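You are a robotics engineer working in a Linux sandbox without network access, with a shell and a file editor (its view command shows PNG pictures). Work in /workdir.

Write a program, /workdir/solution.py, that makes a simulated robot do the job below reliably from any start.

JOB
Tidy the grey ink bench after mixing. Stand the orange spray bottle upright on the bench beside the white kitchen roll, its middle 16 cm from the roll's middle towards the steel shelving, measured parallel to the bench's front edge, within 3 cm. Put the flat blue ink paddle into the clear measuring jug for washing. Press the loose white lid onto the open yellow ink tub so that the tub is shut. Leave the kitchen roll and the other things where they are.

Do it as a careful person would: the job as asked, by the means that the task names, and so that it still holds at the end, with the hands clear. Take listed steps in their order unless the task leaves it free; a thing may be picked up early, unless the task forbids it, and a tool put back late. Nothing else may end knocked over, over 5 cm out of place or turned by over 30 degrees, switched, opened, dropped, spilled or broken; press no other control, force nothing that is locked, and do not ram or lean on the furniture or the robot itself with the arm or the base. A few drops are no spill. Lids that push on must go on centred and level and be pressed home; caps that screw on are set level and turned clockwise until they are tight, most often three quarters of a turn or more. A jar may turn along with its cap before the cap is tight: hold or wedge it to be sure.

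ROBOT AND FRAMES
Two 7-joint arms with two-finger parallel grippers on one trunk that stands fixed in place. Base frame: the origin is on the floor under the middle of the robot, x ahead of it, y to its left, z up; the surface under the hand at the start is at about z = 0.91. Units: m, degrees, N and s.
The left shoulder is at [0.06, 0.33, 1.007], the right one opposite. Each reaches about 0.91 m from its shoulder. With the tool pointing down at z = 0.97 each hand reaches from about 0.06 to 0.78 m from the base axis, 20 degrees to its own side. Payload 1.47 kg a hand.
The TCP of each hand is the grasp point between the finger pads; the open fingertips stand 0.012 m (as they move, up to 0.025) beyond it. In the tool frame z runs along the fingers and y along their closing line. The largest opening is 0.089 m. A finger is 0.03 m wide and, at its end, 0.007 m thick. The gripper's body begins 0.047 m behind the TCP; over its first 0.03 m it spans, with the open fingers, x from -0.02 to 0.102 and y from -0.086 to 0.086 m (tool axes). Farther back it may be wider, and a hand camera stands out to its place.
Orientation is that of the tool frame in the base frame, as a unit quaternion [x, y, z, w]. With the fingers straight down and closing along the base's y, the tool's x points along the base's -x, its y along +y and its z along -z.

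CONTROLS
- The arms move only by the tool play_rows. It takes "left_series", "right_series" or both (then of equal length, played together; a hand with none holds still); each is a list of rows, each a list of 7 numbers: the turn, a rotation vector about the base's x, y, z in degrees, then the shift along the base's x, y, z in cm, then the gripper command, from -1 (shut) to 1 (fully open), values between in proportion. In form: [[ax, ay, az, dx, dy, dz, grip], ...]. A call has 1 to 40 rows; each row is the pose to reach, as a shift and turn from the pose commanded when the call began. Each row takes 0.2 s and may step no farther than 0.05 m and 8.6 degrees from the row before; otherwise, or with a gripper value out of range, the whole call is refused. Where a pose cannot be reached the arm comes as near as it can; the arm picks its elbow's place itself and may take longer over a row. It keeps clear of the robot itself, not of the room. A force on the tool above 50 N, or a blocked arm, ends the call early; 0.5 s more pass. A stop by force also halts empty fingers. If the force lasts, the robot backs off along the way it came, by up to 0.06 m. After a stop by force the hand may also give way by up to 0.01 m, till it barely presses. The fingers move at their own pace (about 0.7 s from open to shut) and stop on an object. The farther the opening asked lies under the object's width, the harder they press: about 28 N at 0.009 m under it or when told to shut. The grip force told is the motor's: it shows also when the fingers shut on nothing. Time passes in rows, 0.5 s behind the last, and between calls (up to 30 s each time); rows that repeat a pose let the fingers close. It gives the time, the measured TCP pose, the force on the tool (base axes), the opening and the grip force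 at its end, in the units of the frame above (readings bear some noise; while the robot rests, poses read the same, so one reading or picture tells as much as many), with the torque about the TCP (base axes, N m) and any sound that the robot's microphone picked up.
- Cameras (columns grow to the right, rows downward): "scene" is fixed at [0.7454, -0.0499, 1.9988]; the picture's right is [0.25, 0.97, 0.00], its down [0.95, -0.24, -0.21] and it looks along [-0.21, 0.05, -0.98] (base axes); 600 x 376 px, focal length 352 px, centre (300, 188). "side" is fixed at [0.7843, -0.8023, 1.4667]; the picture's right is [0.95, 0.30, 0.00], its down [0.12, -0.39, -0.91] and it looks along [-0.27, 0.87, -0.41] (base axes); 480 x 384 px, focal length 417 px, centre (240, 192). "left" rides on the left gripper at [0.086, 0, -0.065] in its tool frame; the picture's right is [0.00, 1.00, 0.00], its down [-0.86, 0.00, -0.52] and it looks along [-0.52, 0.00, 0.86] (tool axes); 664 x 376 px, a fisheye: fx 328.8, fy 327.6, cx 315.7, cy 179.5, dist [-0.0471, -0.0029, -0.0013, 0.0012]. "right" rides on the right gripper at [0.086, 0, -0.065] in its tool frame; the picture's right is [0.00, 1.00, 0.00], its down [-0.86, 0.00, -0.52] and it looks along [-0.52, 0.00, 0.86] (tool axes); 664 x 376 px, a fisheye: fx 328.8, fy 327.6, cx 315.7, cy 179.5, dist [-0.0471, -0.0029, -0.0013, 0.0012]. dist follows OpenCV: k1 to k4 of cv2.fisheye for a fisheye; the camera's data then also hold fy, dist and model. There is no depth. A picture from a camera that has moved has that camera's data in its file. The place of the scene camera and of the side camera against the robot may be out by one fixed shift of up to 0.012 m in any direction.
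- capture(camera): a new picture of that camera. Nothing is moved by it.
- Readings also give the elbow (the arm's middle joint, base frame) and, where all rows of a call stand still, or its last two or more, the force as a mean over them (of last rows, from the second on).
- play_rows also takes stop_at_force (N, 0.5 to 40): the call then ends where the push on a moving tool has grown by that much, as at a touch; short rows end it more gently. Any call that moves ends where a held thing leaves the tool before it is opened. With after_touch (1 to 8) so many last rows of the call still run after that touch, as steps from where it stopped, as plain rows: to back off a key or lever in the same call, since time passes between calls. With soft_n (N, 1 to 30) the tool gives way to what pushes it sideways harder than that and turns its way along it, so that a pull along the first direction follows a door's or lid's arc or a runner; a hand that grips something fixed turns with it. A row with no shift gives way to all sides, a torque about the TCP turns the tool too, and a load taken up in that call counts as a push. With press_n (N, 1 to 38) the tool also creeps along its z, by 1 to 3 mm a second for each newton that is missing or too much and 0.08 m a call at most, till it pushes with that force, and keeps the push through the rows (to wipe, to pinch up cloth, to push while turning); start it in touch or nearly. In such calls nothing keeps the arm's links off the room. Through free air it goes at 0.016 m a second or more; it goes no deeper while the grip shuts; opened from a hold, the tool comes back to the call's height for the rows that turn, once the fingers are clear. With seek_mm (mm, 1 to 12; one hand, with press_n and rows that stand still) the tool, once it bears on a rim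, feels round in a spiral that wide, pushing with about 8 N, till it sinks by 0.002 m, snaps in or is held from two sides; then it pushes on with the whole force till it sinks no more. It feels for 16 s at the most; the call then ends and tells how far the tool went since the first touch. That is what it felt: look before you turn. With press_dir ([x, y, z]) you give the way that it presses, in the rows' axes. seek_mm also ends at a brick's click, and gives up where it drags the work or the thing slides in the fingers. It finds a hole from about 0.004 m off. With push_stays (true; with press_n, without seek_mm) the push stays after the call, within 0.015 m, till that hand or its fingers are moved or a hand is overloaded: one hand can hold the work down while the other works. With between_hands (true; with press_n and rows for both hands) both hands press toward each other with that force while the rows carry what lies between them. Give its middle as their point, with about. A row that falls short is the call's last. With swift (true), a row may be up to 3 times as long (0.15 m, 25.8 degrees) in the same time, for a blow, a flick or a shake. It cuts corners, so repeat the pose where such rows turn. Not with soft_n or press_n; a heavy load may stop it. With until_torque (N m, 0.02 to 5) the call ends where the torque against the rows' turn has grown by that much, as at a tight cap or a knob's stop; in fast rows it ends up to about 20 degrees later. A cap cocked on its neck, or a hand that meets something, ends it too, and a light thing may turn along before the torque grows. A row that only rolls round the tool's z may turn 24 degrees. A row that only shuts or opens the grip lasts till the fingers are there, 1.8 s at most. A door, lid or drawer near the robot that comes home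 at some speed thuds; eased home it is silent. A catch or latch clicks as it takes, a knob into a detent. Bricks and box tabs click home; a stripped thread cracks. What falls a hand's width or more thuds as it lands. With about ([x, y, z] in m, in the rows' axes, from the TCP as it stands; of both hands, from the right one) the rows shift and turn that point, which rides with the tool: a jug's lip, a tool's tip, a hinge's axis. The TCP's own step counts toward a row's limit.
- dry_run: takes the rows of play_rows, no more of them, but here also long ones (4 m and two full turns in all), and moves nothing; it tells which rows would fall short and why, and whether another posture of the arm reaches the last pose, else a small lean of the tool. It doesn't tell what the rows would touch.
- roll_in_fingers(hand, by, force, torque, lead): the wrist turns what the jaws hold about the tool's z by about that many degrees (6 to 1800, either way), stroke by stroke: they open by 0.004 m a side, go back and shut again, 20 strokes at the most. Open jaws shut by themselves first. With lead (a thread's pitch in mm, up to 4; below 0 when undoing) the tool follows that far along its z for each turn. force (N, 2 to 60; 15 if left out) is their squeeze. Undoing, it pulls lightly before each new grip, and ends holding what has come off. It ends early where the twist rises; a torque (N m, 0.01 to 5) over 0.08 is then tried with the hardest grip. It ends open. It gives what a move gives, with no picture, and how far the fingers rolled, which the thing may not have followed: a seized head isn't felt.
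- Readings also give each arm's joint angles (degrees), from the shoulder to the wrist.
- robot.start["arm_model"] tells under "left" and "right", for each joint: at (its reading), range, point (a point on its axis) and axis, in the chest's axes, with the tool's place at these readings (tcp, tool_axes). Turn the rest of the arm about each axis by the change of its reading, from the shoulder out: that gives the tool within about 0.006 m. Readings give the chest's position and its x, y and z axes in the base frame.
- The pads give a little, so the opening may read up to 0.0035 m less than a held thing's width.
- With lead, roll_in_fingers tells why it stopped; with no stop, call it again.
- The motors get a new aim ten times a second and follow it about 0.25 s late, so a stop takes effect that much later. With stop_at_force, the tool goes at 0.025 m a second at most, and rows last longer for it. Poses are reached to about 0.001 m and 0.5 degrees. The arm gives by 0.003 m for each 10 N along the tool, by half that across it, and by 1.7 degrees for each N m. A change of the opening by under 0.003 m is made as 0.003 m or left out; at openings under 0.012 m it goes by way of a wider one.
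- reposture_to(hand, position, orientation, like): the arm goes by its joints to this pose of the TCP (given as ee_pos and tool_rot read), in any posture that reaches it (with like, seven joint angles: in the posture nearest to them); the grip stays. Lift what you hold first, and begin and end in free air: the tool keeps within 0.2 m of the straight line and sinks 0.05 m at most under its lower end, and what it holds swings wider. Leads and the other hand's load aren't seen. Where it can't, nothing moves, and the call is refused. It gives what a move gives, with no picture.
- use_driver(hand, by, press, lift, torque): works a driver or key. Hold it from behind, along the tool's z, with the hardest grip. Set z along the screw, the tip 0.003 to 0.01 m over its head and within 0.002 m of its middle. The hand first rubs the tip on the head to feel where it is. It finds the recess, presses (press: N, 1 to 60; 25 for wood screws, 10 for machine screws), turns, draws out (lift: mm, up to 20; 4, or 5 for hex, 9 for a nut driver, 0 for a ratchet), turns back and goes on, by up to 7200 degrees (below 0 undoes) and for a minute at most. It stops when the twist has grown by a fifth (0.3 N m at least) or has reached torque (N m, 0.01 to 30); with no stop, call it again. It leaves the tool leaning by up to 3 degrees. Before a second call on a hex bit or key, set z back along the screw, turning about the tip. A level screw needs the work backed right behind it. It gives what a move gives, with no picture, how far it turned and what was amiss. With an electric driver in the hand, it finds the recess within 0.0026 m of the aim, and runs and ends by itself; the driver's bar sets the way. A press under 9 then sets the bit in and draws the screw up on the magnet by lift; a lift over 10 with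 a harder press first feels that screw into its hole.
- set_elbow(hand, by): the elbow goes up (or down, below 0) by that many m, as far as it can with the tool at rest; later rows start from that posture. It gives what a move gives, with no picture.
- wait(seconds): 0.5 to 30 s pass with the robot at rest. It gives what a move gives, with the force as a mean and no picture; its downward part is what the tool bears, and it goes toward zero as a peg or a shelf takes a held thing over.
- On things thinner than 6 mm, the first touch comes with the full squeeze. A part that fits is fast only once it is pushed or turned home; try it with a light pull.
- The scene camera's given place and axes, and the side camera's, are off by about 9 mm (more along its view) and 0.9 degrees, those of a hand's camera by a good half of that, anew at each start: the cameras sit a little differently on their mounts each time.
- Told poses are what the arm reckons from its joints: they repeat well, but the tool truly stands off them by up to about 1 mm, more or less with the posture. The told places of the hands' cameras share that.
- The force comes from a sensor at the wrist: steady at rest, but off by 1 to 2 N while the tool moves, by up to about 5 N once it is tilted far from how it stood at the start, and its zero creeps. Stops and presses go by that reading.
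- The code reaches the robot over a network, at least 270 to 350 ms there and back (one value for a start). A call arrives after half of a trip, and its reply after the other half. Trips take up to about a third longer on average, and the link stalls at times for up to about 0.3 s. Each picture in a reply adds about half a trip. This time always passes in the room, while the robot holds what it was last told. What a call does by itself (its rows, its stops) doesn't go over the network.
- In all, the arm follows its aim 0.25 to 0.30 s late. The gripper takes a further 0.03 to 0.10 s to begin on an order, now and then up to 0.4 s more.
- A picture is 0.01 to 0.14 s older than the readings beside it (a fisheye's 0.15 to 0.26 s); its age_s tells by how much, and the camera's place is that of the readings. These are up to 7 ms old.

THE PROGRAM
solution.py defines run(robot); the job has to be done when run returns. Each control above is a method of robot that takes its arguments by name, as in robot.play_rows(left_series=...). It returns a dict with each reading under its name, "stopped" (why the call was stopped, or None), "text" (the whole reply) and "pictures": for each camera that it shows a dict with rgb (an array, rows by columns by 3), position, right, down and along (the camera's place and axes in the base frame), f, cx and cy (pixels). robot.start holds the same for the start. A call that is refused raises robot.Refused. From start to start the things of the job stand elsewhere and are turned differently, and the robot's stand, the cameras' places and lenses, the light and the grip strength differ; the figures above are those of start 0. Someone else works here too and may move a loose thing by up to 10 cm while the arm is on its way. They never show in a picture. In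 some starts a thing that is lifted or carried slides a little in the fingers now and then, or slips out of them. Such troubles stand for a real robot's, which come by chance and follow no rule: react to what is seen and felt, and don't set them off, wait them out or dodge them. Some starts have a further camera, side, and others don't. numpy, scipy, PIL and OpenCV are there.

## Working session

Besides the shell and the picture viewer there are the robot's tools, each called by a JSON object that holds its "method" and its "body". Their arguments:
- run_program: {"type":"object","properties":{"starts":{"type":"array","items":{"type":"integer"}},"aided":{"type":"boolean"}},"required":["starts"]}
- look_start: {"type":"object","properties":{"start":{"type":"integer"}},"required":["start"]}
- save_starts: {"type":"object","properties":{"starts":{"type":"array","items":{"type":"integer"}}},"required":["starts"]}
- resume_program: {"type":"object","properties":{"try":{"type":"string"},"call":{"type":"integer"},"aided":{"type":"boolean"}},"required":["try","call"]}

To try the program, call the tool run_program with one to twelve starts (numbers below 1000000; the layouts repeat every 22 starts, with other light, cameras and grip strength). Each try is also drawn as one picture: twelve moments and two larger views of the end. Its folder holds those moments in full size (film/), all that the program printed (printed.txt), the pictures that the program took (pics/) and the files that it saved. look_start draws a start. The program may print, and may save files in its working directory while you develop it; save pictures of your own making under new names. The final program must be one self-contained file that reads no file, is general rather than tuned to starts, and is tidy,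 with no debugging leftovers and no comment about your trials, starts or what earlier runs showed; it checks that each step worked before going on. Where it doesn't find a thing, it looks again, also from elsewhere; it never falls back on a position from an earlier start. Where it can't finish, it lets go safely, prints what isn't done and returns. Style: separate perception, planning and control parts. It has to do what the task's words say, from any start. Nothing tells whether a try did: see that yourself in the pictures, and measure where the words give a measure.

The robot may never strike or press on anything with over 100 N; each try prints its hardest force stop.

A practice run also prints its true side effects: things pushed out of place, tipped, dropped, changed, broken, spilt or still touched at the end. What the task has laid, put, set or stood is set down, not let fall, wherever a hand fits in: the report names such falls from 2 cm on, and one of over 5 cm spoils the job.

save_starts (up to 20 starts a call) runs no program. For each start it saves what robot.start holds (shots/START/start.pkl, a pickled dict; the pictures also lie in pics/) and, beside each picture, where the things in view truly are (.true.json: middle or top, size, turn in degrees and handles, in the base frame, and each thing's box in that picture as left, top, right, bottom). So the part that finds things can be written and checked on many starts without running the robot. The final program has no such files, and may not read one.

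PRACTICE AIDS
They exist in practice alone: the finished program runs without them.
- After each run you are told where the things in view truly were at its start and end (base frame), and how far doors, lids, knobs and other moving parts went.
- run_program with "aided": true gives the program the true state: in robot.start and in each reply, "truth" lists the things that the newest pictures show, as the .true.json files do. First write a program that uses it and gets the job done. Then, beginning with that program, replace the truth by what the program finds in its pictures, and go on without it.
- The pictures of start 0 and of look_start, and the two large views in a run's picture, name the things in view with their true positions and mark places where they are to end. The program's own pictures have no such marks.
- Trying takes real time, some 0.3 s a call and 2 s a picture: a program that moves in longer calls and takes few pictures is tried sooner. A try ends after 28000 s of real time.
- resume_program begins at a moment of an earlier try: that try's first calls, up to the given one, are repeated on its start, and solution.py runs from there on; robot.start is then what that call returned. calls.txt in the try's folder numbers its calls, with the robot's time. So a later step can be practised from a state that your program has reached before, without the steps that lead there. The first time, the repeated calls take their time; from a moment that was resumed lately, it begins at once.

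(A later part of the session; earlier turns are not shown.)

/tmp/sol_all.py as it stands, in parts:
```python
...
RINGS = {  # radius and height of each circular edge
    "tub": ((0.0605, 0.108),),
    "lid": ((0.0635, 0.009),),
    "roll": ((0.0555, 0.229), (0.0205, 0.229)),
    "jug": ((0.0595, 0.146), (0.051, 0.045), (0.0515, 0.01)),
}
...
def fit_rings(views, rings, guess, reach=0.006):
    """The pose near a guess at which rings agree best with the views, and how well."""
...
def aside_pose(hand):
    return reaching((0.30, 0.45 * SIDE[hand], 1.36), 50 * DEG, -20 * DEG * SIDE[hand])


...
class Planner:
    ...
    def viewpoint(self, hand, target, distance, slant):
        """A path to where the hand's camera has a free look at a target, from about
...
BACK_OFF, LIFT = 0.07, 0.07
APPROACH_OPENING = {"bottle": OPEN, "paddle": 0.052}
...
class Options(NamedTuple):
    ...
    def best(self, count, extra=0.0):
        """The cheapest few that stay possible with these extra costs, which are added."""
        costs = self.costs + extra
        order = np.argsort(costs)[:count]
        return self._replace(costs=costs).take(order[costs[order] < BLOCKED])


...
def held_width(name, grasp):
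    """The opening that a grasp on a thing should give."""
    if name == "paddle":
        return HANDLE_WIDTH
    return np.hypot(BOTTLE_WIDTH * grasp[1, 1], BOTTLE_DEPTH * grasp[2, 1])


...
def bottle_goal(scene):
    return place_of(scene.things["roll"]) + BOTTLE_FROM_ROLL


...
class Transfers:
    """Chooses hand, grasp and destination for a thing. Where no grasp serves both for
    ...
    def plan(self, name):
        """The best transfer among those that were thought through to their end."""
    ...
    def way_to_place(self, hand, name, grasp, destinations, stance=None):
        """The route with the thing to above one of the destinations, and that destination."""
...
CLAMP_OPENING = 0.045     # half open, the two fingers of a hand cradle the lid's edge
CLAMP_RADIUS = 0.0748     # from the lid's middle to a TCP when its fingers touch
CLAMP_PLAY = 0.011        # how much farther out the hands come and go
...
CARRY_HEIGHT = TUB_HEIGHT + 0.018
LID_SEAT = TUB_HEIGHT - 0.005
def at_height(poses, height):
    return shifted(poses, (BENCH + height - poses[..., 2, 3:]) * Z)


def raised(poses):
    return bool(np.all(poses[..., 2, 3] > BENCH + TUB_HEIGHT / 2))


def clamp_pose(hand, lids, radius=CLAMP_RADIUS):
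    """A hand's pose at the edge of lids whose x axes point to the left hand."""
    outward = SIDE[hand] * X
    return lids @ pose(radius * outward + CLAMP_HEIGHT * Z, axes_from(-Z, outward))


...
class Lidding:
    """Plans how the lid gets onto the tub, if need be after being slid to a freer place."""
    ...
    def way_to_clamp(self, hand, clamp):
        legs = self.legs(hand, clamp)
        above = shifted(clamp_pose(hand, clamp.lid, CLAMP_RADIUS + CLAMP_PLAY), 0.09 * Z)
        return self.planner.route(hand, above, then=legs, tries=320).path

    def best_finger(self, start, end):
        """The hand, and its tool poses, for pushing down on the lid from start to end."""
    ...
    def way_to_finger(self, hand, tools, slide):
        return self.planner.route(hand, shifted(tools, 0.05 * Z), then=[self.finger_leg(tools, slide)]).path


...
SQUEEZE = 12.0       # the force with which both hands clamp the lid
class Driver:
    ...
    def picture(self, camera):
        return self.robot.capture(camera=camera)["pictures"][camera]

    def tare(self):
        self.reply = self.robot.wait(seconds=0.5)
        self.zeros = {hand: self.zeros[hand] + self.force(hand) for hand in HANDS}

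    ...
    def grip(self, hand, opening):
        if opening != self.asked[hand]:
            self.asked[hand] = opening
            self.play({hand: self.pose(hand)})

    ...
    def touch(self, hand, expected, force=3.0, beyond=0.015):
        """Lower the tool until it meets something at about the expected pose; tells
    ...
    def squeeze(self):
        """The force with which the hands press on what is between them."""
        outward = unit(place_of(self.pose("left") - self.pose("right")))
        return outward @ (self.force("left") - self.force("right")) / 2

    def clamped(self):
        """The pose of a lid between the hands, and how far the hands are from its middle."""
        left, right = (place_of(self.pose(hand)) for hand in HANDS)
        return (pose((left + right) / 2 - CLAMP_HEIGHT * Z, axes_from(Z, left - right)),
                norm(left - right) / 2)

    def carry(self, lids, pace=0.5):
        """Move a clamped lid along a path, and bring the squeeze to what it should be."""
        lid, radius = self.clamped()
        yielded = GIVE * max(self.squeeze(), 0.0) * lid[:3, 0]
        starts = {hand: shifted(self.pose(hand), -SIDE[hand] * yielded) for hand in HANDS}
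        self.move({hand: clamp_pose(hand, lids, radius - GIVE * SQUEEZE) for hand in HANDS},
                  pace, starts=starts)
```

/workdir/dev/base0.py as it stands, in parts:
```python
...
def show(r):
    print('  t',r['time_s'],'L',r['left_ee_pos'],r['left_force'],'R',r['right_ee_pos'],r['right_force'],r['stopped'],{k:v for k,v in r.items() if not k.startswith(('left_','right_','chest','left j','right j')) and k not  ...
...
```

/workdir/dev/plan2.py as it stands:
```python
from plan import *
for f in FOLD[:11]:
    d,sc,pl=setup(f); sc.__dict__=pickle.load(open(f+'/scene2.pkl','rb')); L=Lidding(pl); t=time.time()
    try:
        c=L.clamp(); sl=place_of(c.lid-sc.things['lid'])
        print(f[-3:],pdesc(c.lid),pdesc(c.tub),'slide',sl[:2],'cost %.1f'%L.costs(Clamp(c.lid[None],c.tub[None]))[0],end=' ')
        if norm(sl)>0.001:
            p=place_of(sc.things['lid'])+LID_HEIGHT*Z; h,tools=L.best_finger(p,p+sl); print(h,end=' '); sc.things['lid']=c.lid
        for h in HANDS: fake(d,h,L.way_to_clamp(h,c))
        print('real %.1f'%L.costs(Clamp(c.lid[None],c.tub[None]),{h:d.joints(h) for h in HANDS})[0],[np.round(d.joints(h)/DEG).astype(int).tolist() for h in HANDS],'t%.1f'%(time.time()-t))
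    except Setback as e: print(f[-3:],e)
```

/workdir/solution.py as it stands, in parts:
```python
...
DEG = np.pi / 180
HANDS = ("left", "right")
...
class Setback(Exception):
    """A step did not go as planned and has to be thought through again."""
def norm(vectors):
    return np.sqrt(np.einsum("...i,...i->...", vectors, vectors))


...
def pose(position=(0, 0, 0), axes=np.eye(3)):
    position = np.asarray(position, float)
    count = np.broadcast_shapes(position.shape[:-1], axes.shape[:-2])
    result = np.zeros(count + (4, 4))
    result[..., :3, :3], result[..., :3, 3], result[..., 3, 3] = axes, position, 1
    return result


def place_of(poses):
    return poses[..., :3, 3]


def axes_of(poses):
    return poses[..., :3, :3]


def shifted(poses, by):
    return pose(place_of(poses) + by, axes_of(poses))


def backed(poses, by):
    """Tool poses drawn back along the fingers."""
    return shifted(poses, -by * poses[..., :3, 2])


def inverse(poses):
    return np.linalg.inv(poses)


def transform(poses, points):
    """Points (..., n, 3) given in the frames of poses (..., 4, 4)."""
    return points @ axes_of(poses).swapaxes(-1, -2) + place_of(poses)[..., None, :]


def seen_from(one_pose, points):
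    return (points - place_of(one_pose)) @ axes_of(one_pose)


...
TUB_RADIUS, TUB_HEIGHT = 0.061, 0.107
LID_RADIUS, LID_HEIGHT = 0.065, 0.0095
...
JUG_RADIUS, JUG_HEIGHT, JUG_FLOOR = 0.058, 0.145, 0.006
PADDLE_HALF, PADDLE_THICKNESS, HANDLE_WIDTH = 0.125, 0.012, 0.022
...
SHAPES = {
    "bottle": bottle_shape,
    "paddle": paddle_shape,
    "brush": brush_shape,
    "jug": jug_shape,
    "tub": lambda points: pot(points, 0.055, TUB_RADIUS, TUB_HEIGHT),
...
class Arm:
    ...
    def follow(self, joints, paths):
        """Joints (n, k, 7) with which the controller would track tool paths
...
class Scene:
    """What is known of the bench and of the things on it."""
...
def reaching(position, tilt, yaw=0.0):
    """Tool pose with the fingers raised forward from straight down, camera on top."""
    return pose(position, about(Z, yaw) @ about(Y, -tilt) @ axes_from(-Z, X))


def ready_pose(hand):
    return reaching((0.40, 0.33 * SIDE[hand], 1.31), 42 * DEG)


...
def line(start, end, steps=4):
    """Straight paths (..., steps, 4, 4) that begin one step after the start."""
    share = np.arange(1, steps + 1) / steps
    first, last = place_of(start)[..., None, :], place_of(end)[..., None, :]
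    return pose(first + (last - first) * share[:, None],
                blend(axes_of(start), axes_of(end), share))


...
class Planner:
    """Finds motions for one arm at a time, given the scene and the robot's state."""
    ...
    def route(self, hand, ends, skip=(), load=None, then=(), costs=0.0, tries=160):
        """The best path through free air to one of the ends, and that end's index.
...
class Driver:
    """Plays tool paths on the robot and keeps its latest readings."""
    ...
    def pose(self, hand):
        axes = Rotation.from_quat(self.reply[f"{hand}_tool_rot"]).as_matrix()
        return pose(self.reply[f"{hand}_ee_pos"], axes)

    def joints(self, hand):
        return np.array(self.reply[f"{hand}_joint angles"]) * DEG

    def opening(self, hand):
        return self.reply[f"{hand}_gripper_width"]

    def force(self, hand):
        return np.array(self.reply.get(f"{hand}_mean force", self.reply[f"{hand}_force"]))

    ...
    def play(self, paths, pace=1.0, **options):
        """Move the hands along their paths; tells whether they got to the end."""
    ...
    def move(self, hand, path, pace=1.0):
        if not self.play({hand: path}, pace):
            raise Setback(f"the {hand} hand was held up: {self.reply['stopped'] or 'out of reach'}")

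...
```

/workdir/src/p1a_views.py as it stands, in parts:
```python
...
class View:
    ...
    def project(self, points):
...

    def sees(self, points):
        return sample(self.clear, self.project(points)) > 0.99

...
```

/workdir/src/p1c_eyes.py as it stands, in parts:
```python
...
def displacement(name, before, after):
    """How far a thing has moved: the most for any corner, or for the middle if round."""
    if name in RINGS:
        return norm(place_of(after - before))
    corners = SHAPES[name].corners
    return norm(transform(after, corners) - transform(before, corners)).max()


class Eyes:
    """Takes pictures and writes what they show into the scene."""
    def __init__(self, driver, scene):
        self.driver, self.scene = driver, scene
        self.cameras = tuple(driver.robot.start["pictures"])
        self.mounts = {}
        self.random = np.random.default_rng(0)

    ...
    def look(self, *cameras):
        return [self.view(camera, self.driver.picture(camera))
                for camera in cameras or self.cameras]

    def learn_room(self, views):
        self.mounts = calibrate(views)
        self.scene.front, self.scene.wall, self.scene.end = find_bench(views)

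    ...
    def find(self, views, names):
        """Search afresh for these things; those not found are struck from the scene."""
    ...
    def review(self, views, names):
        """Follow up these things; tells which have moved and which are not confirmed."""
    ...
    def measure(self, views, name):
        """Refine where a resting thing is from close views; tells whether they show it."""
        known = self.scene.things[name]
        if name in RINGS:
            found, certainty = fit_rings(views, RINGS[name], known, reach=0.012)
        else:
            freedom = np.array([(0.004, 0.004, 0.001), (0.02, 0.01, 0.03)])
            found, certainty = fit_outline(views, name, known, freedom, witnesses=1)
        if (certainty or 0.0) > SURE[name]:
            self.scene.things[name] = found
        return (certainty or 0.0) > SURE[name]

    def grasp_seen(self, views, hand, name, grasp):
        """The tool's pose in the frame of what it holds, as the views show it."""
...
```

View /workdir/dev/a.png

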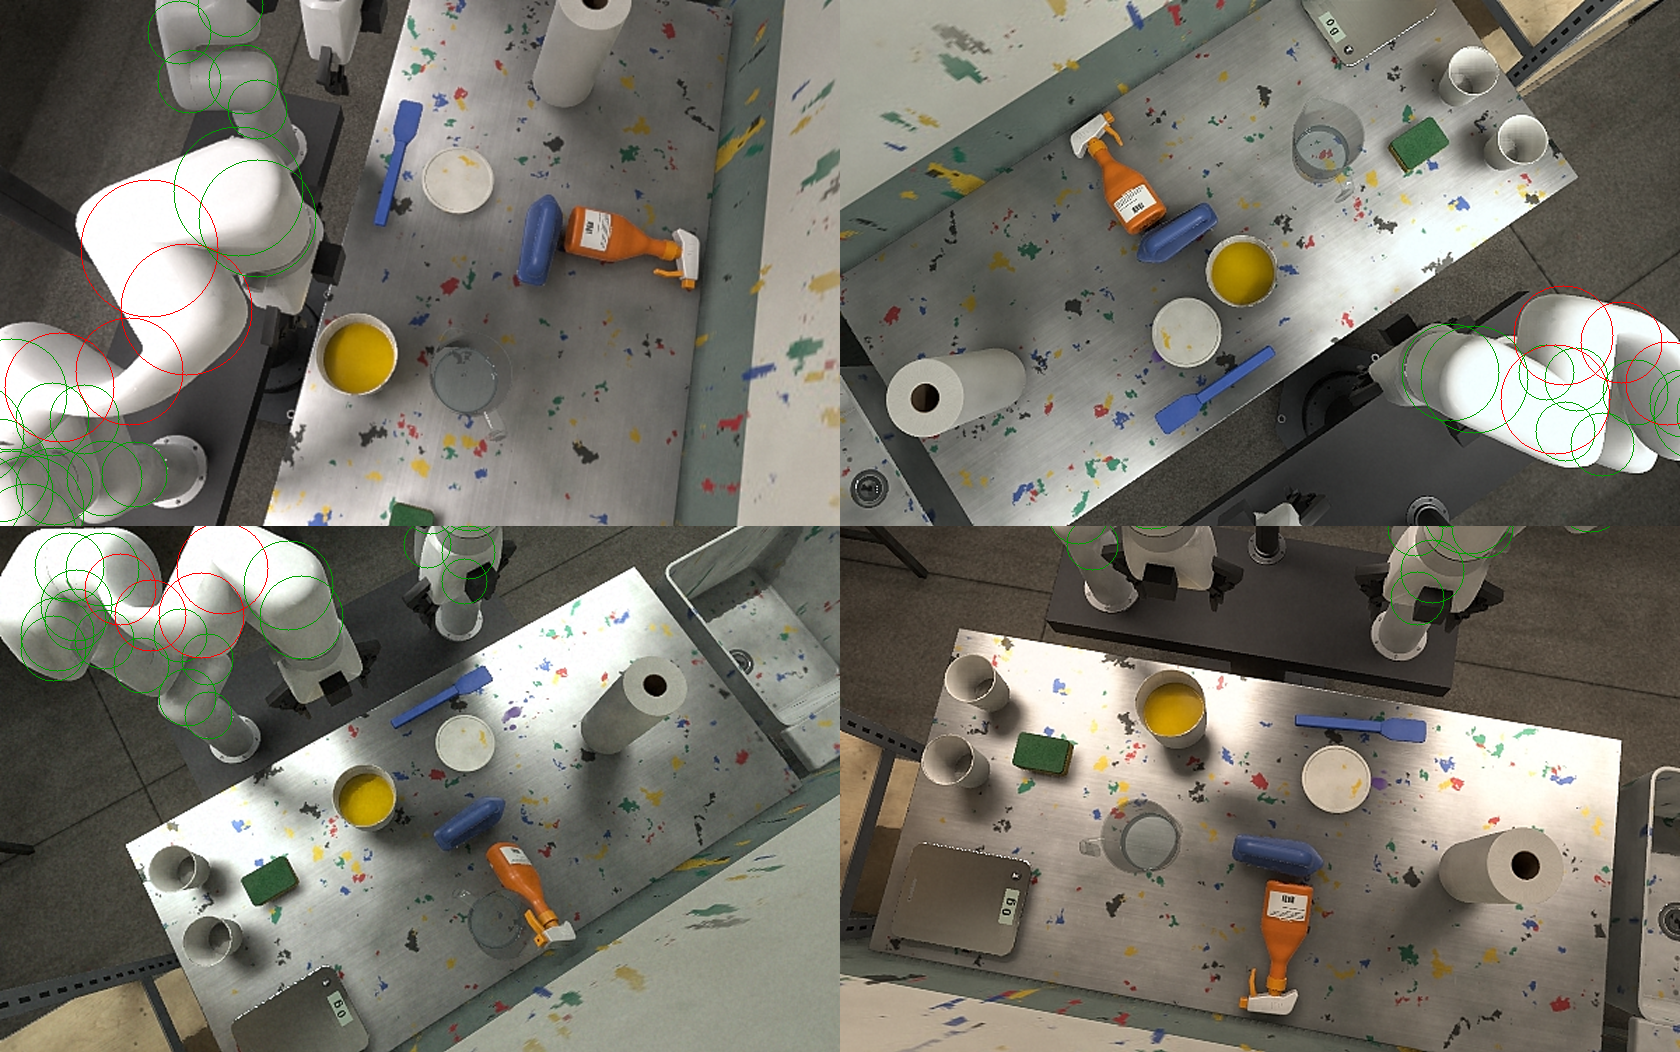

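```bash
cd /workdir && cat > src/p4_job.py <<'EOF'


# =============================================================================
# The job: the three steps, each checked and if need be tried again
# =============================================================================

THINGS = ("bottle", "paddle", "brush", "tub", "roll", "lid", "jug")
STATIONS = (
    (("left", ready_pose("left")), ("right", ready_pose("right"))),
    (("left", reaching((0.58, 0.36, 1.31), 35 * DEG, 15 * DEG)),
     ("right", reaching((0.58, -0.10, 1.31), 48 * DEG, 20 * DEG))),
    (("right", reaching((0.58, -0.32, 1.31), 35 * DEG, -10 * DEG)),
     ("left", reaching((0.58, 0.10, 1.31), 48 * DEG, -20 * DEG))),
    (("left", reaching((0.36, 0.40, 1.31), 30 * DEG, -10 * DEG)),
     ("right", reaching((0.36, 0.0, 1.26), 25 * DEG, 45 * DEG))))
NEEDED_FOR = {"bottle": "roll", "paddle": "jug", "lid": "tub"}
GUARD = 8.0  # a push of so many newtons ends a move close to things


class Hold(NamedTuple):
    """What a hand holds and how, and where that may be put."""
    name: str
    hand: str
    grasp: np.ndarray
    width: float
    destinations: Options


class Worker:
    """Moves the arms about and keeps the scene true; the steps build on this."""

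    def __init__(self, robot):
        self.driver, self.scene = Driver(robot), Scene()
        self.eyes, self.planner = Eyes(self.driver, self.scene), Planner(self.driver, self.scene)
        self.things = self.scene.things
        self.busy = ()

    def go(self, hand, tool, **options):
        self.driver.move({hand: self.planner.route(hand, tool, **options).path})

    def free_hands(self):
        return [hand for hand in HANDS if hand not in self.busy]

    def stand_aside(self, *hands):
        for hand in hands or self.free_hands():
            if norm(place_of(self.driver.pose(hand) - aside_pose(hand))) > 0.01:
                self.go(hand, aside_pose(hand), homing=1.0)

    def tour(self):
        """Views of the whole bench from many sides."""
        views = []
        for station in STATIONS:
            for hand, tool in station:
                with suppress(Setback):
                    self.go(hand, tool)
            views += self.eyes.look(*HANDS)
        self.stand_aside()
        return views + self.eyes.look(*self.eyes.fixed)

    def survey(self):
        first = [self.eyes.view(*item) for item in self.driver.robot.start["pictures"].items()]
        views = self.tour()
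        self.eyes.learn_room(first + views)
        self.eyes.find(views, THINGS)

    def require(self, *names):
        """Make sure that these things are in the scene, looking for them if they are not."""
        if not all(name in self.things for name in names):
            self.eyes.find(self.tour(), [name for name in THINGS if name not in self.busy])
        for name in names:
            if name not in self.things:
                raise Setback(f"the {name} is nowhere to be seen")

    def close_views(self, target, distance=0.24, slants=(0.15, 0.6)):
        """Views of a place from nearby, taken with whichever free hand gets there best."""
        views = []
        for slant in slants:
            routes = {}
            for hand in self.free_hands():
                with suppress(Setback):
                    routes[hand] = self.planner.viewpoint(hand, target, distance, slant)
            if routes:
                hand = min(routes, key=lambda hand: routes[hand].cost)
                self.driver.move({hand: routes[hand].path})
                views += self.eyes.look(hand)
        return views

    def middle(self, name):
        return transform(self.things[name], SHAPES[name].middle[None])[0]

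    def relocate(self, name):
        """Look closely at a thing that is in doubt; it is struck out if it isn't there."""
        views = self.close_views(self.middle(name), 0.3, (0.3, 0.6))
        self.stand_aside()
        views += self.eyes.look(*self.eyes.fixed)
        if self.eyes.review(views, [name])[1]:
            self.eyes.find(views, [name])
        else:
            self.eyes.measure(views, name)

    def confirm(self, *needed, ignore=()):
        """Check with all cameras that things are where they were thought to be and that
        the needed ones show. Gives the views, unless something has been moved."""
        views, before = self.eyes.look(), dict(self.things)
        moved, unsure = self.eyes.review(views, [name for name in before if name not in ignore])
        for name in moved + [name for name in unsure if name in needed]:
            self.relocate(name)
        for name, was in before.items():
            if name not in self.things or displacement(name, was, self.things[name]) > 0.012:
                raise Setback(f"the {name} is not where it was")
        return views


class Carrier:
    """Takes the bottle or the paddle one stage nearer to where it belongs."""

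    def __init__(self, worker):
        self.worker, self.driver, self.eyes = worker, worker.driver, worker.eyes
        self.things, self.transfers = worker.things, Transfers(worker.planner)
        self.hold = None

    def advance(self, name):
        if not self.hold:
            self.pick(name)
        try:
            self.place()
        finally:
            self.notice_loss()

    def pick(self, name):
        self.worker.require(name, NEEDED_FOR[name])
        self.worker.stand_aside()
        _, hand, grasp, path, destinations = self.transfers.plan(name)
        self.driver.grip(hand, APPROACH_OPENING[name])
        self.driver.move({hand: path})
        self.worker.busy = (hand,)
        try:
            self.reach(hand, name, grasp)
        except Setback:
            self.withdraw(hand, name)
            raise
        self.hold = Hold(name, hand, inverse(self.things.pop(name)) @ self.driver.pose(hand),
                         self.driver.opening(hand), destinations)
        self.driver.play({hand: shifted(self.driver.pose(hand), LIFT * Z)}, 0.25)

    def reach(self, hand, name, grasp):
        """Close in on a thing, correcting by what the hand's camera shows, and grip it."""
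        views = self.worker.confirm(name)
        for distance in (BACK_OFF / 2, 0.0):
            if not self.eyes.measure(views, name) and not distance:
                raise Setback(f"the {name} does not show before the hand")
            self.driver.move({hand: backed(self.things[name] @ grasp, distance)}, 0.15,
                             stop_at_force=GUARD)
            views = self.eyes.look(hand)
        self.driver.grip(hand, 0.0)
        if abs(self.driver.opening(hand) - held_width(name, grasp)) > 0.008:
            raise Setback(f"the fingers did not close on the {name} as they should")
        self.eyes.measure(self.eyes.look(hand), name)

    def withdraw(self, hand, name):
        self.driver.grip(hand, APPROACH_OPENING[name])
        self.hold, self.worker.busy = None, ()
        self.driver.play({hand: backed(self.driver.pose(hand), BACK_OFF)}, 0.15, stop_at_force=GUARD)

    def notice_loss(self):
        """Tells whether what was held has slipped out of the fingers."""
        lost = self.hold and self.driver.opening(self.hold.hand) < 0.55 * self.hold.width
        if lost:
            self.hold, self.worker.busy = None, ()
        return lost

    def regard(self, views):
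        """Update how the thing sits in the fingers; gives the thing's pose."""
        if self.notice_loss():
            raise Setback("what was held has slipped out of the fingers")
        name, hand, grasp = self.hold[:3]
        self.hold = self.hold._replace(grasp=self.eyes.grasp_seen(views, hand, name, grasp))
        return self.driver.pose(hand) @ inverse(self.hold.grasp)

    def place(self):
        name, hand = self.hold[:2]
        self.regard(self.eyes.look(hand, *self.eyes.fixed))
        self.worker.require(NEEDED_FOR[name])
        way, goal = self.transfers.way_to_place(hand, name, self.hold.grasp, self.hold.destinations)
        self.driver.move({hand: way.path}, 0.6)
        planned = self.hold.grasp
        try:
            self.regard(self.worker.confirm(NEEDED_FOR[name]))
        except Setback:
            if self.hold and NEEDED_FOR[name] in self.things:
                self.hold = self.hold._replace(destinations=self.transfers.destinations(name))
            raise
        if displacement(name, inverse(planned), inverse(self.hold.grasp)) > 0.03:
            raise Setback(f"the {name} has shifted in the fingers")
        self.lower(goal)
        self.things[name] = self.driver.pose(hand) @ inverse(self.hold.grasp)
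        self.withdraw(hand, name)

    def lower(self, goal):
        """Set the thing down from above, and take it up again unless it rests as planned."""
        name, hand = self.hold[:2]
        tool = goal @ self.hold.grasp
        above = shifted(tool, (self.driver.pose(hand) - tool)[2, 3] * Z)
        self.driver.move({hand: above}, 0.3)
        touched = self.driver.touch(hand, tool, beyond=0.015 if name == "bottle" else 0.003)
        resting = self.regard(self.eyes.look(hand, *self.eyes.fixed))
        if displacement(name, goal, resting) > 0.02 or not (touched or name == "paddle"):
            self.driver.move({hand: above}, 0.25)
            raise Setback(f"the {name} did not come to rest as planned")


class Closer:
    """Brings the lid onto the tub and presses it home."""

    def __init__(self, worker):
        self.worker, self.driver, self.eyes = worker, worker.driver, worker.eyes
        self.things, self.lidding = worker.things, Lidding(worker.planner)
        self.snapped = False

    def advance(self, _):
        self.worker.require("lid", "tub")
        self.worker.stand_aside()
        if self.centred():
            self.press()
            return
        clamp = self.lidding.clamp()
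        slide = place_of(clamp.lid - self.things["lid"])
        if norm(slide) > 0.001:
            self.slide(slide)
        else:
            self.bring(clamp)

    def centred(self):
        lid, tub = self.things["lid"], self.things["tub"]
        return raised(lid) and norm(place_of(lid - tub)[:2]) < 0.004

    def put_finger(self, slide):
        """Set one hand's shut fingers on the middle of the lid; gives that hand."""
        top = place_of(self.things["lid"]) + LID_HEIGHT * Z
        hand, tools = self.lidding.best_finger(top, top + slide)
        self.driver.grip(hand, 0.0)
        self.driver.move({hand: self.lidding.way_to_finger(hand, tools, slide)})
        if not self.driver.touch(hand, shifted(self.driver.pose(hand), -0.05 * Z)):
            self.lift_finger(hand)
            raise Setback("the fingers did not meet the lid")
        return hand

    def lift_finger(self, hand):
        self.driver.move({hand: shifted(self.driver.pose(hand), 0.06 * Z)}, 0.4)

    def slide(self, slide):
        hand = self.put_finger(slide)
        self.driver.press(hand, 6.0, slide)
        self.lift_finger(hand)
        self.things["lid"] = shifted(self.things["lid"], slide)
        self.worker.relocate("lid")

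    def press(self):
        hand = self.put_finger(0 * Z)
        self.snapped = self.driver.press(hand, 24.0) or self.driver.press(hand, 34.0)
        self.lift_finger(hand)
        if not self.snapped:
            raise Setback("the lid did not snap home")

    def spread(self, lid, rise=0.0, pace=0.15, **options):
        """Bring both hands to just outside the edge of a lid."""
        self.driver.move({hand: clamp_pose(hand, shifted(lid, rise * Z), CLAMP_RADIUS + CLAMP_PLAY)
                          for hand in HANDS}, pace, **options)

    def bring(self, clamp):
        for hand in HANDS:
            self.driver.grip(hand, CLAMP_OPENING)
            self.driver.move({hand: self.lidding.way_to_clamp(hand, clamp)})
        self.worker.busy = HANDS
        try:
            self.eyes.measure(self.worker.confirm("lid"), "lid")
            lid = pose(place_of(self.things["lid"]), axes_of(clamp.lid))
            self.spread(lid, 0.09)
            self.spread(lid, stop_at_force=GUARD)
            self.take(lid)
            self.deliver(clamp)
        finally:
            self.worker.busy = ()
            lid = self.driver.clamped()[0]
            self.spread(lid)
            self.spread(lid, 0.08, 0.4)

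    def take(self, lid):
        self.driver.tare()
        self.driver.move({hand: clamp_pose(hand, lid, CLAMP_RADIUS + 0.001) for hand in HANDS}, 0.06)
        for _ in range(4):
            self.driver.carry(lid)
            if self.driver.squeeze() > 0.7 * SQUEEZE:
                return
        raise Setback("the hands did not close on the lid")

    def deliver(self, clamp):
        start = self.driver.clamped()[0]
        aloft = at_height(start, CARRY_HEIGHT)
        over = at_height(pose(place_of(self.things["tub"]), axes_of(clamp.tub)), CARRY_HEIGHT)
        self.driver.carry(aloft, 0.3)
        self.driver.carry(line(aloft, over, 8), 0.4)
        self.driver.carry(over)
        views = self.eyes.look(*HANDS)
        for view in views:
            view.hide(SHAPES["lid"], self.driver.clamped()[0])
        if not self.eyes.measure(views, "tub"):
            self.driver.carry(line(over, aloft, 8), 0.4)
            self.driver.carry(start, 0.2)
            self.things.pop("tub")
            raise Setback("the tub does not show under the lid")
        over = pose(place_of(self.things["tub"]), axes_of(clamp.tub))
        self.driver.carry(at_height(over, TUB_HEIGHT + 0.004), 0.1)
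        self.driver.carry(at_height(over, TUB_HEIGHT + 0.004))
        self.driver.carry(at_height(over, LID_SEAT + 0.002), 0.04)
        self.things["lid"] = at_height(over, LID_SEAT)


class Job:
    """Goes through the steps in their order and tells what is left undone."""

    ROUNDS = 8

    def __init__(self, robot):
        self.worker = Worker(robot)
        self.things = self.worker.things
        self.carrier, self.closer = Carrier(self.worker), Closer(self.worker)
        self.steps = (
            ("bottle", self.carrier, self.bottle_stands, "stand the bottle beside the roll"),
            ("paddle", self.carrier, self.paddle_is_in, "put the paddle into the jug"),
            ("lid", self.closer, self.tub_is_shut, "press the lid onto the tub"))

    def bottle_stands(self):
        bottle = self.things["bottle"]
        return (bottle[2, 0] > np.cos(10 * DEG)
                and norm(place_of(bottle) - bottle_goal(self.worker.scene)) < 0.022)

    def paddle_is_in(self):
        ends = transform(self.things["paddle"], PADDLE_HALF * np.array([X, -X]))
        ends = seen_from(self.things["jug"], ends)
        low, high = ends[np.argsort(ends[:, 2])]
        return norm(low[:2]) < JUG_RADIUS and low[2] < 0.04 and high[2] > JUG_HEIGHT

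    def tub_is_shut(self):
        return self.closer.snapped and self.closer.centred()

    def is_done(self, name, done):
        return name in self.things and NEEDED_FOR[name] in self.things and done()

    def work_on(self, name, doer, done):
        for _ in range(self.ROUNDS):
            if self.is_done(name, done):
                return
            try:
                doer.advance(name)
                self.worker.stand_aside()
                self.worker.relocate(name)
            except Setback as setback:
                print(f"{name}: {setback}")

    def run(self):
        self.worker.survey()
        for name, doer, done, _ in self.steps:
            self.work_on(name, doer, done)
        self.worker.stand_aside()
        undone = [words for name, _, done, words in self.steps if not self.is_done(name, done)]
        print("Not done: " + "; ".join(undone) if undone else "The bench is tidy.")


def run(robot):
    Job(robot).run()
EOF
python - <<'EOF'
p='/workdir/src/p1c_eyes.py'; s=open(p).read()
s=s.replace('''        self.mounts = {}
''','''        self.fixed = tuple(camera for camera in self.cameras if camera not in HANDS)
        self.mounts = {}
''')
s=s.replace('''            found, certainty = fit_rings(views, RINGS[name], known, reach=0.012)''','''            found, certainty = fit_rings(views, RINGS[name], known, reach=0.012)''')
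open(p,'w').write(s)
p='/workdir/src/p1a_views.py'; s=open(p).read()
s=s.replace('''    def sees(self, points):''','''    def hide(self, shape, where):
        """Mask out what lies behind a thing."""
        for piece in shape.pieces:
            corners = np.int32(self.project(transform(where, piece)).clip(-5000, 5000))
            cv2.fillConvexPoly(self.clear, cv2.convexHull(corners), 0)
            cv2.polylines(self.clear, [cv2.convexHull(corners)], True, 0, 7)

    def sees(self, points):''')
open(p,'w').write(s)
EOF
cat > dev/tail.py <<'EOF'


# ---- dev only ----
import time, pickle, traceback
np.set_printoptions(precision=4, suppress=True, linewidth=200)
_N={'small spray bottle':'bottle','blue ink paddle':'paddle','measuring jug':'jug','yellow ink tub':'tub','yellow ink tub lid':'lid','kitchen roll':'roll','scrubbing brush':'brush'}
_T={}; _L=open('log.txt','w'); _V=[]; _S={'n':0,'d':None,'depth':0}
def _log(*a):
    print('%3d %6.1f'%(_S['n'],_S['d'].reply['time_s'] if _S['d'] else 0),' '*_S['depth'],*a,file=_L,flush=True)
class _Spy:
    def __init__(s,r): s._r=r; s.start=r.start; s.Refused=r.Refused; s._note(r.start)
    def _note(s,rep):
        for t in rep.get('truth',[]) or []:
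            if t['name'] in _N:
                n=_N[t['name']]; c=np.array(t['centre'])
                if n=='jug': a=t['yaw']*DEG; c=c-0.015*np.array([np.cos(a),np.sin(a),0])
                _T[n]=(c,t['yaw'],t['tilt'],_S['n'])
    def __getattr__(s,k):
        f=getattr(s._r,k)
        def g(**kw):
            rep=f(**kw); _S['n']+=1; s._note(rep)
            ex={q:str(v)[:150] for q,v in rep.items() if q=='heard' or 'reach' in q or (q=='stopped' and v)}
            if ex: _log('   !',k,ex)
            return rep
        return g
def _err(n,W):
    if n not in _T: return ''
    c=transform(W,SHAPES[n].middle[None])[0]
    if n=='jug': c=place_of(W)+0.072*Z
    return 'err%s(age%d)'%(np.round((c-_T[n][0])*1e3,1).tolist(),_S['n']-_T[n][3])
def _pd(p): return '(%.3f %.3f %.3f) yaw%.0f el%.0f'%(*place_of(p),np.arctan2(p[1,0],p[0,0])/DEG,np.arcsin(np.clip(p[2,0],-1,1))/DEG)
def _gd(g): return '(%.3f %.3f %.3f) tilt%.1f cam%+d'%(*place_of(g),np.arcsin(g[0,2])/DEG,np.sign(g[0,0]))
def _wrap(cls,name,after=None,before=None):
    f=getattr(cls,name)
    def g(self,*a,**k):
        if before: _log(name,before(self,*a)); _S['depth']+=1
        t=time.process_time()
        try: r=f(self,*a,**k)
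        except Setback as e:
            if before or after: _log(name,'SETBACK',e)
            raise
        finally:
            if before: _S['depth']-=1
        if after:
            o=after(self,r,*a)
            if o: _log(name,'->',o,'[%.1fs]'%(time.process_time()-t))
        return r
    setattr(cls,name,g)
_view=Eyes.view
def _v(self,camera,picture):
    v=_view(self,camera,picture); v.n=_S['n']
    _V.append(dict(n=_S['n'],camera=camera,picture={k:x for k,x in picture.items() if k!='rgb'},reply={k:x for k,x in self.driver.reply.items() if k not in('pictures','truth','arm_model','text')},truth=dict(_T),things=dict(self.scene.things)))
    return v
Eyes.view=_v
_q=lambda d,h:np.round(d.joints(h)/DEG).astype(int).tolist()
_cert=[]
for _f in('fit_rings','fit_outline'):
    def _mk(f):
        def g(*a,**k):
            r=f(*a,**k); _cert.append(None if r[1] is None else round(float(r[1]),2)); return r
        return g
    globals()[_f]=_mk(globals()[_f])
_chk=Eyes.check; _C={}
def _c(self,views,name,known):
    r=_chk(self,views,name,known); _C[name[:3]]=None if r[1] is None else round(float(r[1]),2); return r
Eyes.check=_c
def _rev(s,r,v,n):
    o='%s %s'%(r,dict(_C)); _C.clear(); return o.replace("'",'')
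_wrap(Eyes,'find',lambda s,r,v,names:' '.join('%s %s'%(n,_err(n,s.scene.things[n]) if n in s.scene.things else 'MISSING') for n in names))
_wrap(Eyes,'review',_rev)
_wrap(Eyes,'measure',lambda s,r,v,n:'%s %s %s %s %s'%(n,r,_cert[-1],_pd(s.scene.things[n]),_err(n,s.scene.things[n])))
_wrap(Eyes,'grasp_seen',lambda s,r,v,h,n,g:'%s %s was %s cert %s %s w%.4f'%(n,_gd(r),_gd(g),_cert[-1],_err(n,s.driver.pose(h)@inverse(r)),s.driver.opening(h))+' true tilt %s'%(_T.get(n,[0]*3)[2],))
_wrap(Transfers,'plan',lambda s,r,n:'%s c%.1f %s'%(r.hand,r.cost,_gd(r.grasp)))
_wrap(Lidding,'clamp',lambda s,r:_pd(r.lid)+' '+_pd(r.tub))
_wrap(Driver,'grip',lambda s,r,h,o:'%s %.4f'%(h,s.opening(h)) if o==0 else None)
_wrap(Driver,'touch',lambda s,r,h,e,*a:'%s dz %.1f F%s %s'%(r,(s.pose(h)-e)[2,3]*1e3,s.force(h),_q(s,h)))
_wrap(Driver,'press',lambda s,r,h,*a:'%s %s F%s'%(r,place_of(s.pose(h)),s.force(h)))
_wrap(Driver,'carry',lambda s,r,*a:'%s r%.4f sq%.1f dz%.1f Fz %.1f %.1f'%(_pd(s.clamped()[0]),s.clamped()[1],s.squeeze(),(s.pose('left')-s.pose('right'))[2,3]*1e3,s.force('left')[2],s.force('right')[2]))
_wrap(Worker,'relocate',before=lambda s,n:n)
_wrap(Worker,'tour',before=lambda s:'')
_wrap(Carrier,'pick',before=lambda s,n:n)
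_wrap(Carrier,'place',before=lambda s:'')
_wrap(Carrier,'lower',before=lambda s,g:_pd(g))
for _m in('slide','press','bring'): _wrap(Closer,_m,before=lambda s,*a:'')
_mv=Driver.move
def _m2(self,paths,*a,**k):
    pred={h:self.arms[h].follow(self.joints(h),p.reshape(1,-1,4,4))[0][0,-1] for h,p in paths.items() if p.ndim==3 and len(p)>10}
    try: _mv(self,paths,*a,**k)
    finally:
        for h,q in pred.items():
            dq=np.abs(q-self.joints(h)).max()/DEG
            if dq>8: _log('   joints off by %.0f'%dq,h,_q(self,h),np.round(q/DEG).astype(int).tolist())
Driver.move=_m2
def run(robot):
    job=Job(_Spy(robot)); _S['d']=job.worker.driver
    try: job.run()
    except Exception: traceback.print_exc(); _log(traceback.format_exc())
    finally:
        sc=job.worker.scene
        pickle.dump(dict(views=_V,mounts=job.worker.eyes.mounts,room=(sc.front,sc.wall,sc.end),start={k:v for k,v in robot.start.items() if k!='pictures'}),open('dev.pkl','wb'))
        _log('END',{n:_pd(p) for n,p in sc.things.items() if n in('bottle','paddle','lid','roll')},'cpu %.0f'%time.process_time())
EOF
cat > dev/build.sh <<'EOF'
#!/bin/sh
cd /workdir; cat src/p*.py > solution.py; [ "$1" = final ] || cat dev/tail.py >> solution.py; python -m py_compile solution.py && wc -l solution.py
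EOF
chmod +x dev/build.sh; dev/build.sh; cd dev; timeout 500 python plan2.py
```

```text
2030 solution.py
110 (0.48 0.07 0.91) yaw105 el0 (0.39 -0.14 0.91) yaw90 el0 slide [0. 0.] cost 0.7 real 0.5 [[17, -9, 7, 117, 1, 72, 128], [30, 13, 7, 92, -2, 76, 112]] t0.9
111 (0.55 0.16 0.91) yaw90 el0 (0.50 -0.16 0.91) yaw90 el0 slide [ 0.   -0.03] cost 0.7 left real 0.5 [[16, 3, -6, 103, 0, 73, 99], [35, 36, 9, 58, -5, 87, 132]] t1.7
112 (0.40 0.19 0.91) yaw135 el0 (0.37 -0.08 0.91) yaw105 el0 slide [-0.05   -0.0866] cost 1.1 left real 0.7 [[7, -38, 7, 140, 5, 78, 147], [41, 28, 12, 71, -5, 82, 97]] t1.8
113 (0.47 0.24 0.91) yaw75 el0 (0.53 0.04 0.91) yaw75 el0 slide [-0.03   0.052] cost 1.2 left real 0.9 [[4, -9, -2, 117, 0, 72, 76], [37, 33, 23, 65, -12, 85, 163]] t1.7
114 (0.40 0.12 0.91) yaw120 el0 (0.41 -0.12 0.91) yaw105 el0 slide [0. 0.] cost 0.9 real 0.7 [[-5, -33, 23, 135, 13, 76, 132], [35, 12, 11, 93, -2, 75, 106]] t0.9
115 (0.42 0.17 0.91) yaw120 el0 (0.39 -0.09 0.91) yaw90 el0 slide [-0.03  -0.052] cost 0.8 left real 0.5 [[19, -30, -3, 135, -2, 75, 137], [38, 23, 12, 78, -5, 80, 109]] t1.9
116 (0.45 0.18 0.91) yaw120 el0 (0.37 -0.09 0.91) yaw105 el0 slide [0. 0.] cost 0.8 real 0.7 [[-1, -25, 12, 131, 5, 74, 128], [39, 29, 10, 68, -5, 83, 108]] t1.0
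117 (0.45 0.08 0.91) yaw105 el0 (0.41 -0.22 0.91) yaw75 el0 slide [0. 0.] cost 0.8 real 0.5 [[28, -15, -3, 123, -1, 72, 130], [29, 10, 11, 95, -2, 75, 115]] t1.0
118 (0.45 0.19 0.91) yaw120 el0 (0.36 -0.02 0.91) yaw120 el0 slide [0. 0.] cost 0.8 real 0.6 [[-15, -26, 21, 131, 9, 74, 121], [49, 32, -4, 63, 2, 85, 105]] t1.0
119 (0.55 0.14 0.91) yaw90 el0 (0.48 -0.14 0.91) yaw90 el0 slide [0. 0.] cost 0.7 real 0.5 [[16, 4, -4, 102, 0, 73, 102], [38, 31, 0, 65, 0, 84, 128]] t1.0
120 (0.50 0.08 0.91) yaw120 el0 (0.47 -0.11 0.91) yaw105 el0 slide [0.   0.06] cost 1.2 right real 0.9 [[24, -8, 0, 116, 0, 72, 144], [28, 23, 9, 77, -4, 80, 97]] t1.9
```

{"method": "run_program", "body": {"starts": [0,1], "aided": true}}

```text
start 0: the program ran to its end; ended at 1139 s after 403 calls; force stops 0; side effects: none; picture: runs/012_start0/film.png
truly, at the start (base frame, m): small spray bottle middle [0.826, -0.002, 0.932], turned 105.0 degrees; ink bench worktop top [0.638, 0.05, 0.91], turned -90.0 degrees; blue ink paddle middle [0.363, 0.08, 0.916], turned 90.0 degrees; measuring jug middle [0.717, -0.242, 0.982], turned 179.0 degrees; yellow ink tub middle [0.391, -0.145, 0.964], turned -159.0 degrees; yellow ink tub lid middle [0.478, 0.07, 0.915], turned 90.0 degrees; sponge middle [0.55, -0.37, 0.926]; scrubbing brush middle [0.637, -0.014, 0.952], turned 89.0 degrees; mixing cup middle [0.45, -0.5, 0.955], turned 90.0 degrees; kitchen roll middle [0.652, 0.391, 1.025], turned 90.0 degrees
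truly, at the end (base frame, m): small spray bottle middle [0.671, 0.227, 1.022], turned 150.0 degrees; ink bench worktop top [0.638, 0.05, 0.91], turned -90.0 degrees; blue ink paddle middle [0.713, -0.224, 1.02], turned -43.0 degrees; measuring jug middle [0.717, -0.242, 0.982], turned 179.0 degrees; yellow ink tub middle [0.391, -0.145, 0.964], turned -159.0 degrees; mixing cup middle [0.45, -0.5, 0.955], turned 90.0 degrees
truly, parts that move: kitchen scale tare button slides from 0 (shut) to 2 (open) mm: -0 at the start, -0 to -0 on the way, -0 at the end; small spray bottle trigger turns from 0 (shut) to 20 (open) degrees: -0 at the start, -0 to -0 on the way, -0 at the end; top ink bench drawer slides from 0 (shut) to 475 (open) mm: 0 at the start, 0 to 0 on the way, 0 at the end; second ink bench drawer slides from 0 (shut) to 475 (open) mm: 0 at the start, 0 to 0 on the way, 0 at the end; left ink bench cupboard door turns from 0 (shut) to 94 (open) degrees: 0 at the start, 0 to 0 on the way, 0 at the end
bottle: the brush is not where it was
bottle: the brush is not where it was
bottle: a move was cut short: stopped in row 38 (right hand): the held thing left the tool; the commanded pose is now the measured one
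bottle: the bottle has shifted in the fingers
bottle: the bottle has shifted in the fingers
bottle: the bottle has shifted in the fingers
bottle: a move was cut short: stopped in row 19 (left hand): the held thing left the tool; the commanded pose is now the measured one
paddle: the fingers did not close on the paddle as they should
paddle: the paddle is not where it was
lid: the brush is not where it was
lid: the hands did not close on the lid
lid: the hands did not close on the lid
lid: the hands did not close on the lid
lid: the hands did not close on the lid
lid: the hands did not close on the lid
lid: the hands did not close on the lid
lid: the hands did not close on the lid
Not done: press the lid onto the tub

start 1: the program ran to its end; ended at 478 s after 169 calls; force stops 0; side effects: spray is still touched; picture: runs/012_start1/film.png
truly, at the start (base frame, m): small spray bottle middle [0.867, 0.133, 0.932], turned 91.0 degrees; ink bench worktop top [0.688, 0.05, 0.91], turned -90.0 degrees; blue ink paddle middle [0.435, 0.203, 0.916], turned 90.0 degrees; measuring jug middle [0.885, -0.122, 0.982], turned -101.0 degrees; yellow ink tub middle [0.5, -0.159, 0.964], turned -59.0 degrees; yellow ink tub lid middle [0.55, 0.193, 0.915], turned 90.0 degrees
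truly, at the end (base frame, m): small spray bottle middle [0.505, 0.438, 0.997], turned 51.0 degrees; ink bench worktop top [0.688, 0.05, 0.91], turned -90.0 degrees; blue ink paddle middle [0.435, 0.203, 0.916], turned 90.0 degrees; measuring jug middle [0.885, -0.122, 0.982], turned -101.0 degrees; yellow ink tub middle [0.5, -0.159, 0.964], turned -59.0 degrees; small spray bottle trigger middle [0.54, 0.373, 0.983], turned to -0.0 degrees (shut 0.0, open 20.0); kitchen roll middle [0.682, 0.454, 1.025], turned 90.0 degrees; top ink bench drawer middle [0.625, 0.438, 0.788], slid to 0.0 (shut 0.0, open 0.475); yellow ink tub lid middle [0.55, 0.193, 0.915], turned 90.0 degrees; second ink bench drawer middle [0.625, 0.438, 0.642], slid to 0.0 (shut 0.0, open 0.475); scrubbing brush middle [0.703, 0.11, 0.952], turned 93.0 degrees
truly, parts that move: small spray bottle trigger turns from 0 (shut) to 20 (open) degrees: -0 at the start, -0 to -0 on the way, -0 at the end; top ink bench drawer slides from 0 (shut) to 475 (open) mm: 0 at the start, 0 to 0 on the way, 0 at the end; kitchen scale tare button slides from 0 (shut) to 2 (open) mm: -0 at the start, -0 to -0 on the way, -0 at the end; second ink bench drawer slides from 0 (shut) to 475 (open) mm: 0 at the start, 0 to 0 on the way, 0 at the end
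bottle: what was held has slipped out of the fingers
bottle: what was held has slipped out of the fingers
bottle: what was held has slipped out of the fingers
Traceback (most recent call last):
  File "solution.py", line 1746, in place
    self.regard(self.worker.confirm(NEEDED_FOR[name]))
                ~~~~~~~~~~~~~~~~~~~^^^^^^^^^^^^^^^^^^
  File "solution.py", line 1668, in confirm
    raise Setback(f"the {name} is not where it was")
<run_path>.Setback: the brush is not where it was

During handling of the above exception, another exception occurred:

Traceback (most recent call last):
  File "solution.py", line 2025, in run
    try: job.run()
         ~~~~~~~^^
  File "solution.py", line 1922, in run
    self.work_on(name, doer, done)
    ~~~~~~~~~~~~^^^^^^^^^^^^^^^^^^
  File "solution.py", line 1913, in work_on
    doer.advance(name)
    ~~~~~~~~~~~~^^^^^^
  File "solution.py", line 1684, in advance
    self.place()
    ~~~~~~~~~~^^
  File "solution.py", line 1967, in g
    try: r=f(self,*a,**k)
           ~^^^^^^^^^^^^^
  File "solution.py", line 1749, in place
    self.hold = self.hold._replace(destinations=self.transfers.destinations(name))
                                                ~~~~~~~~~~~~~~~~~~~~~~~~~~~^^^^^^
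  File "solution.py", line 1233, in destinations
    spots = spots_for(name, self.scene, self.planner.random)
  File "solution.py", line 1187, in spots_for
    detour = norm(place_of(places - scene.things[name]))
                                    ~~~~~~~~~~~~^^^^^^
KeyError: 'bottle'
```

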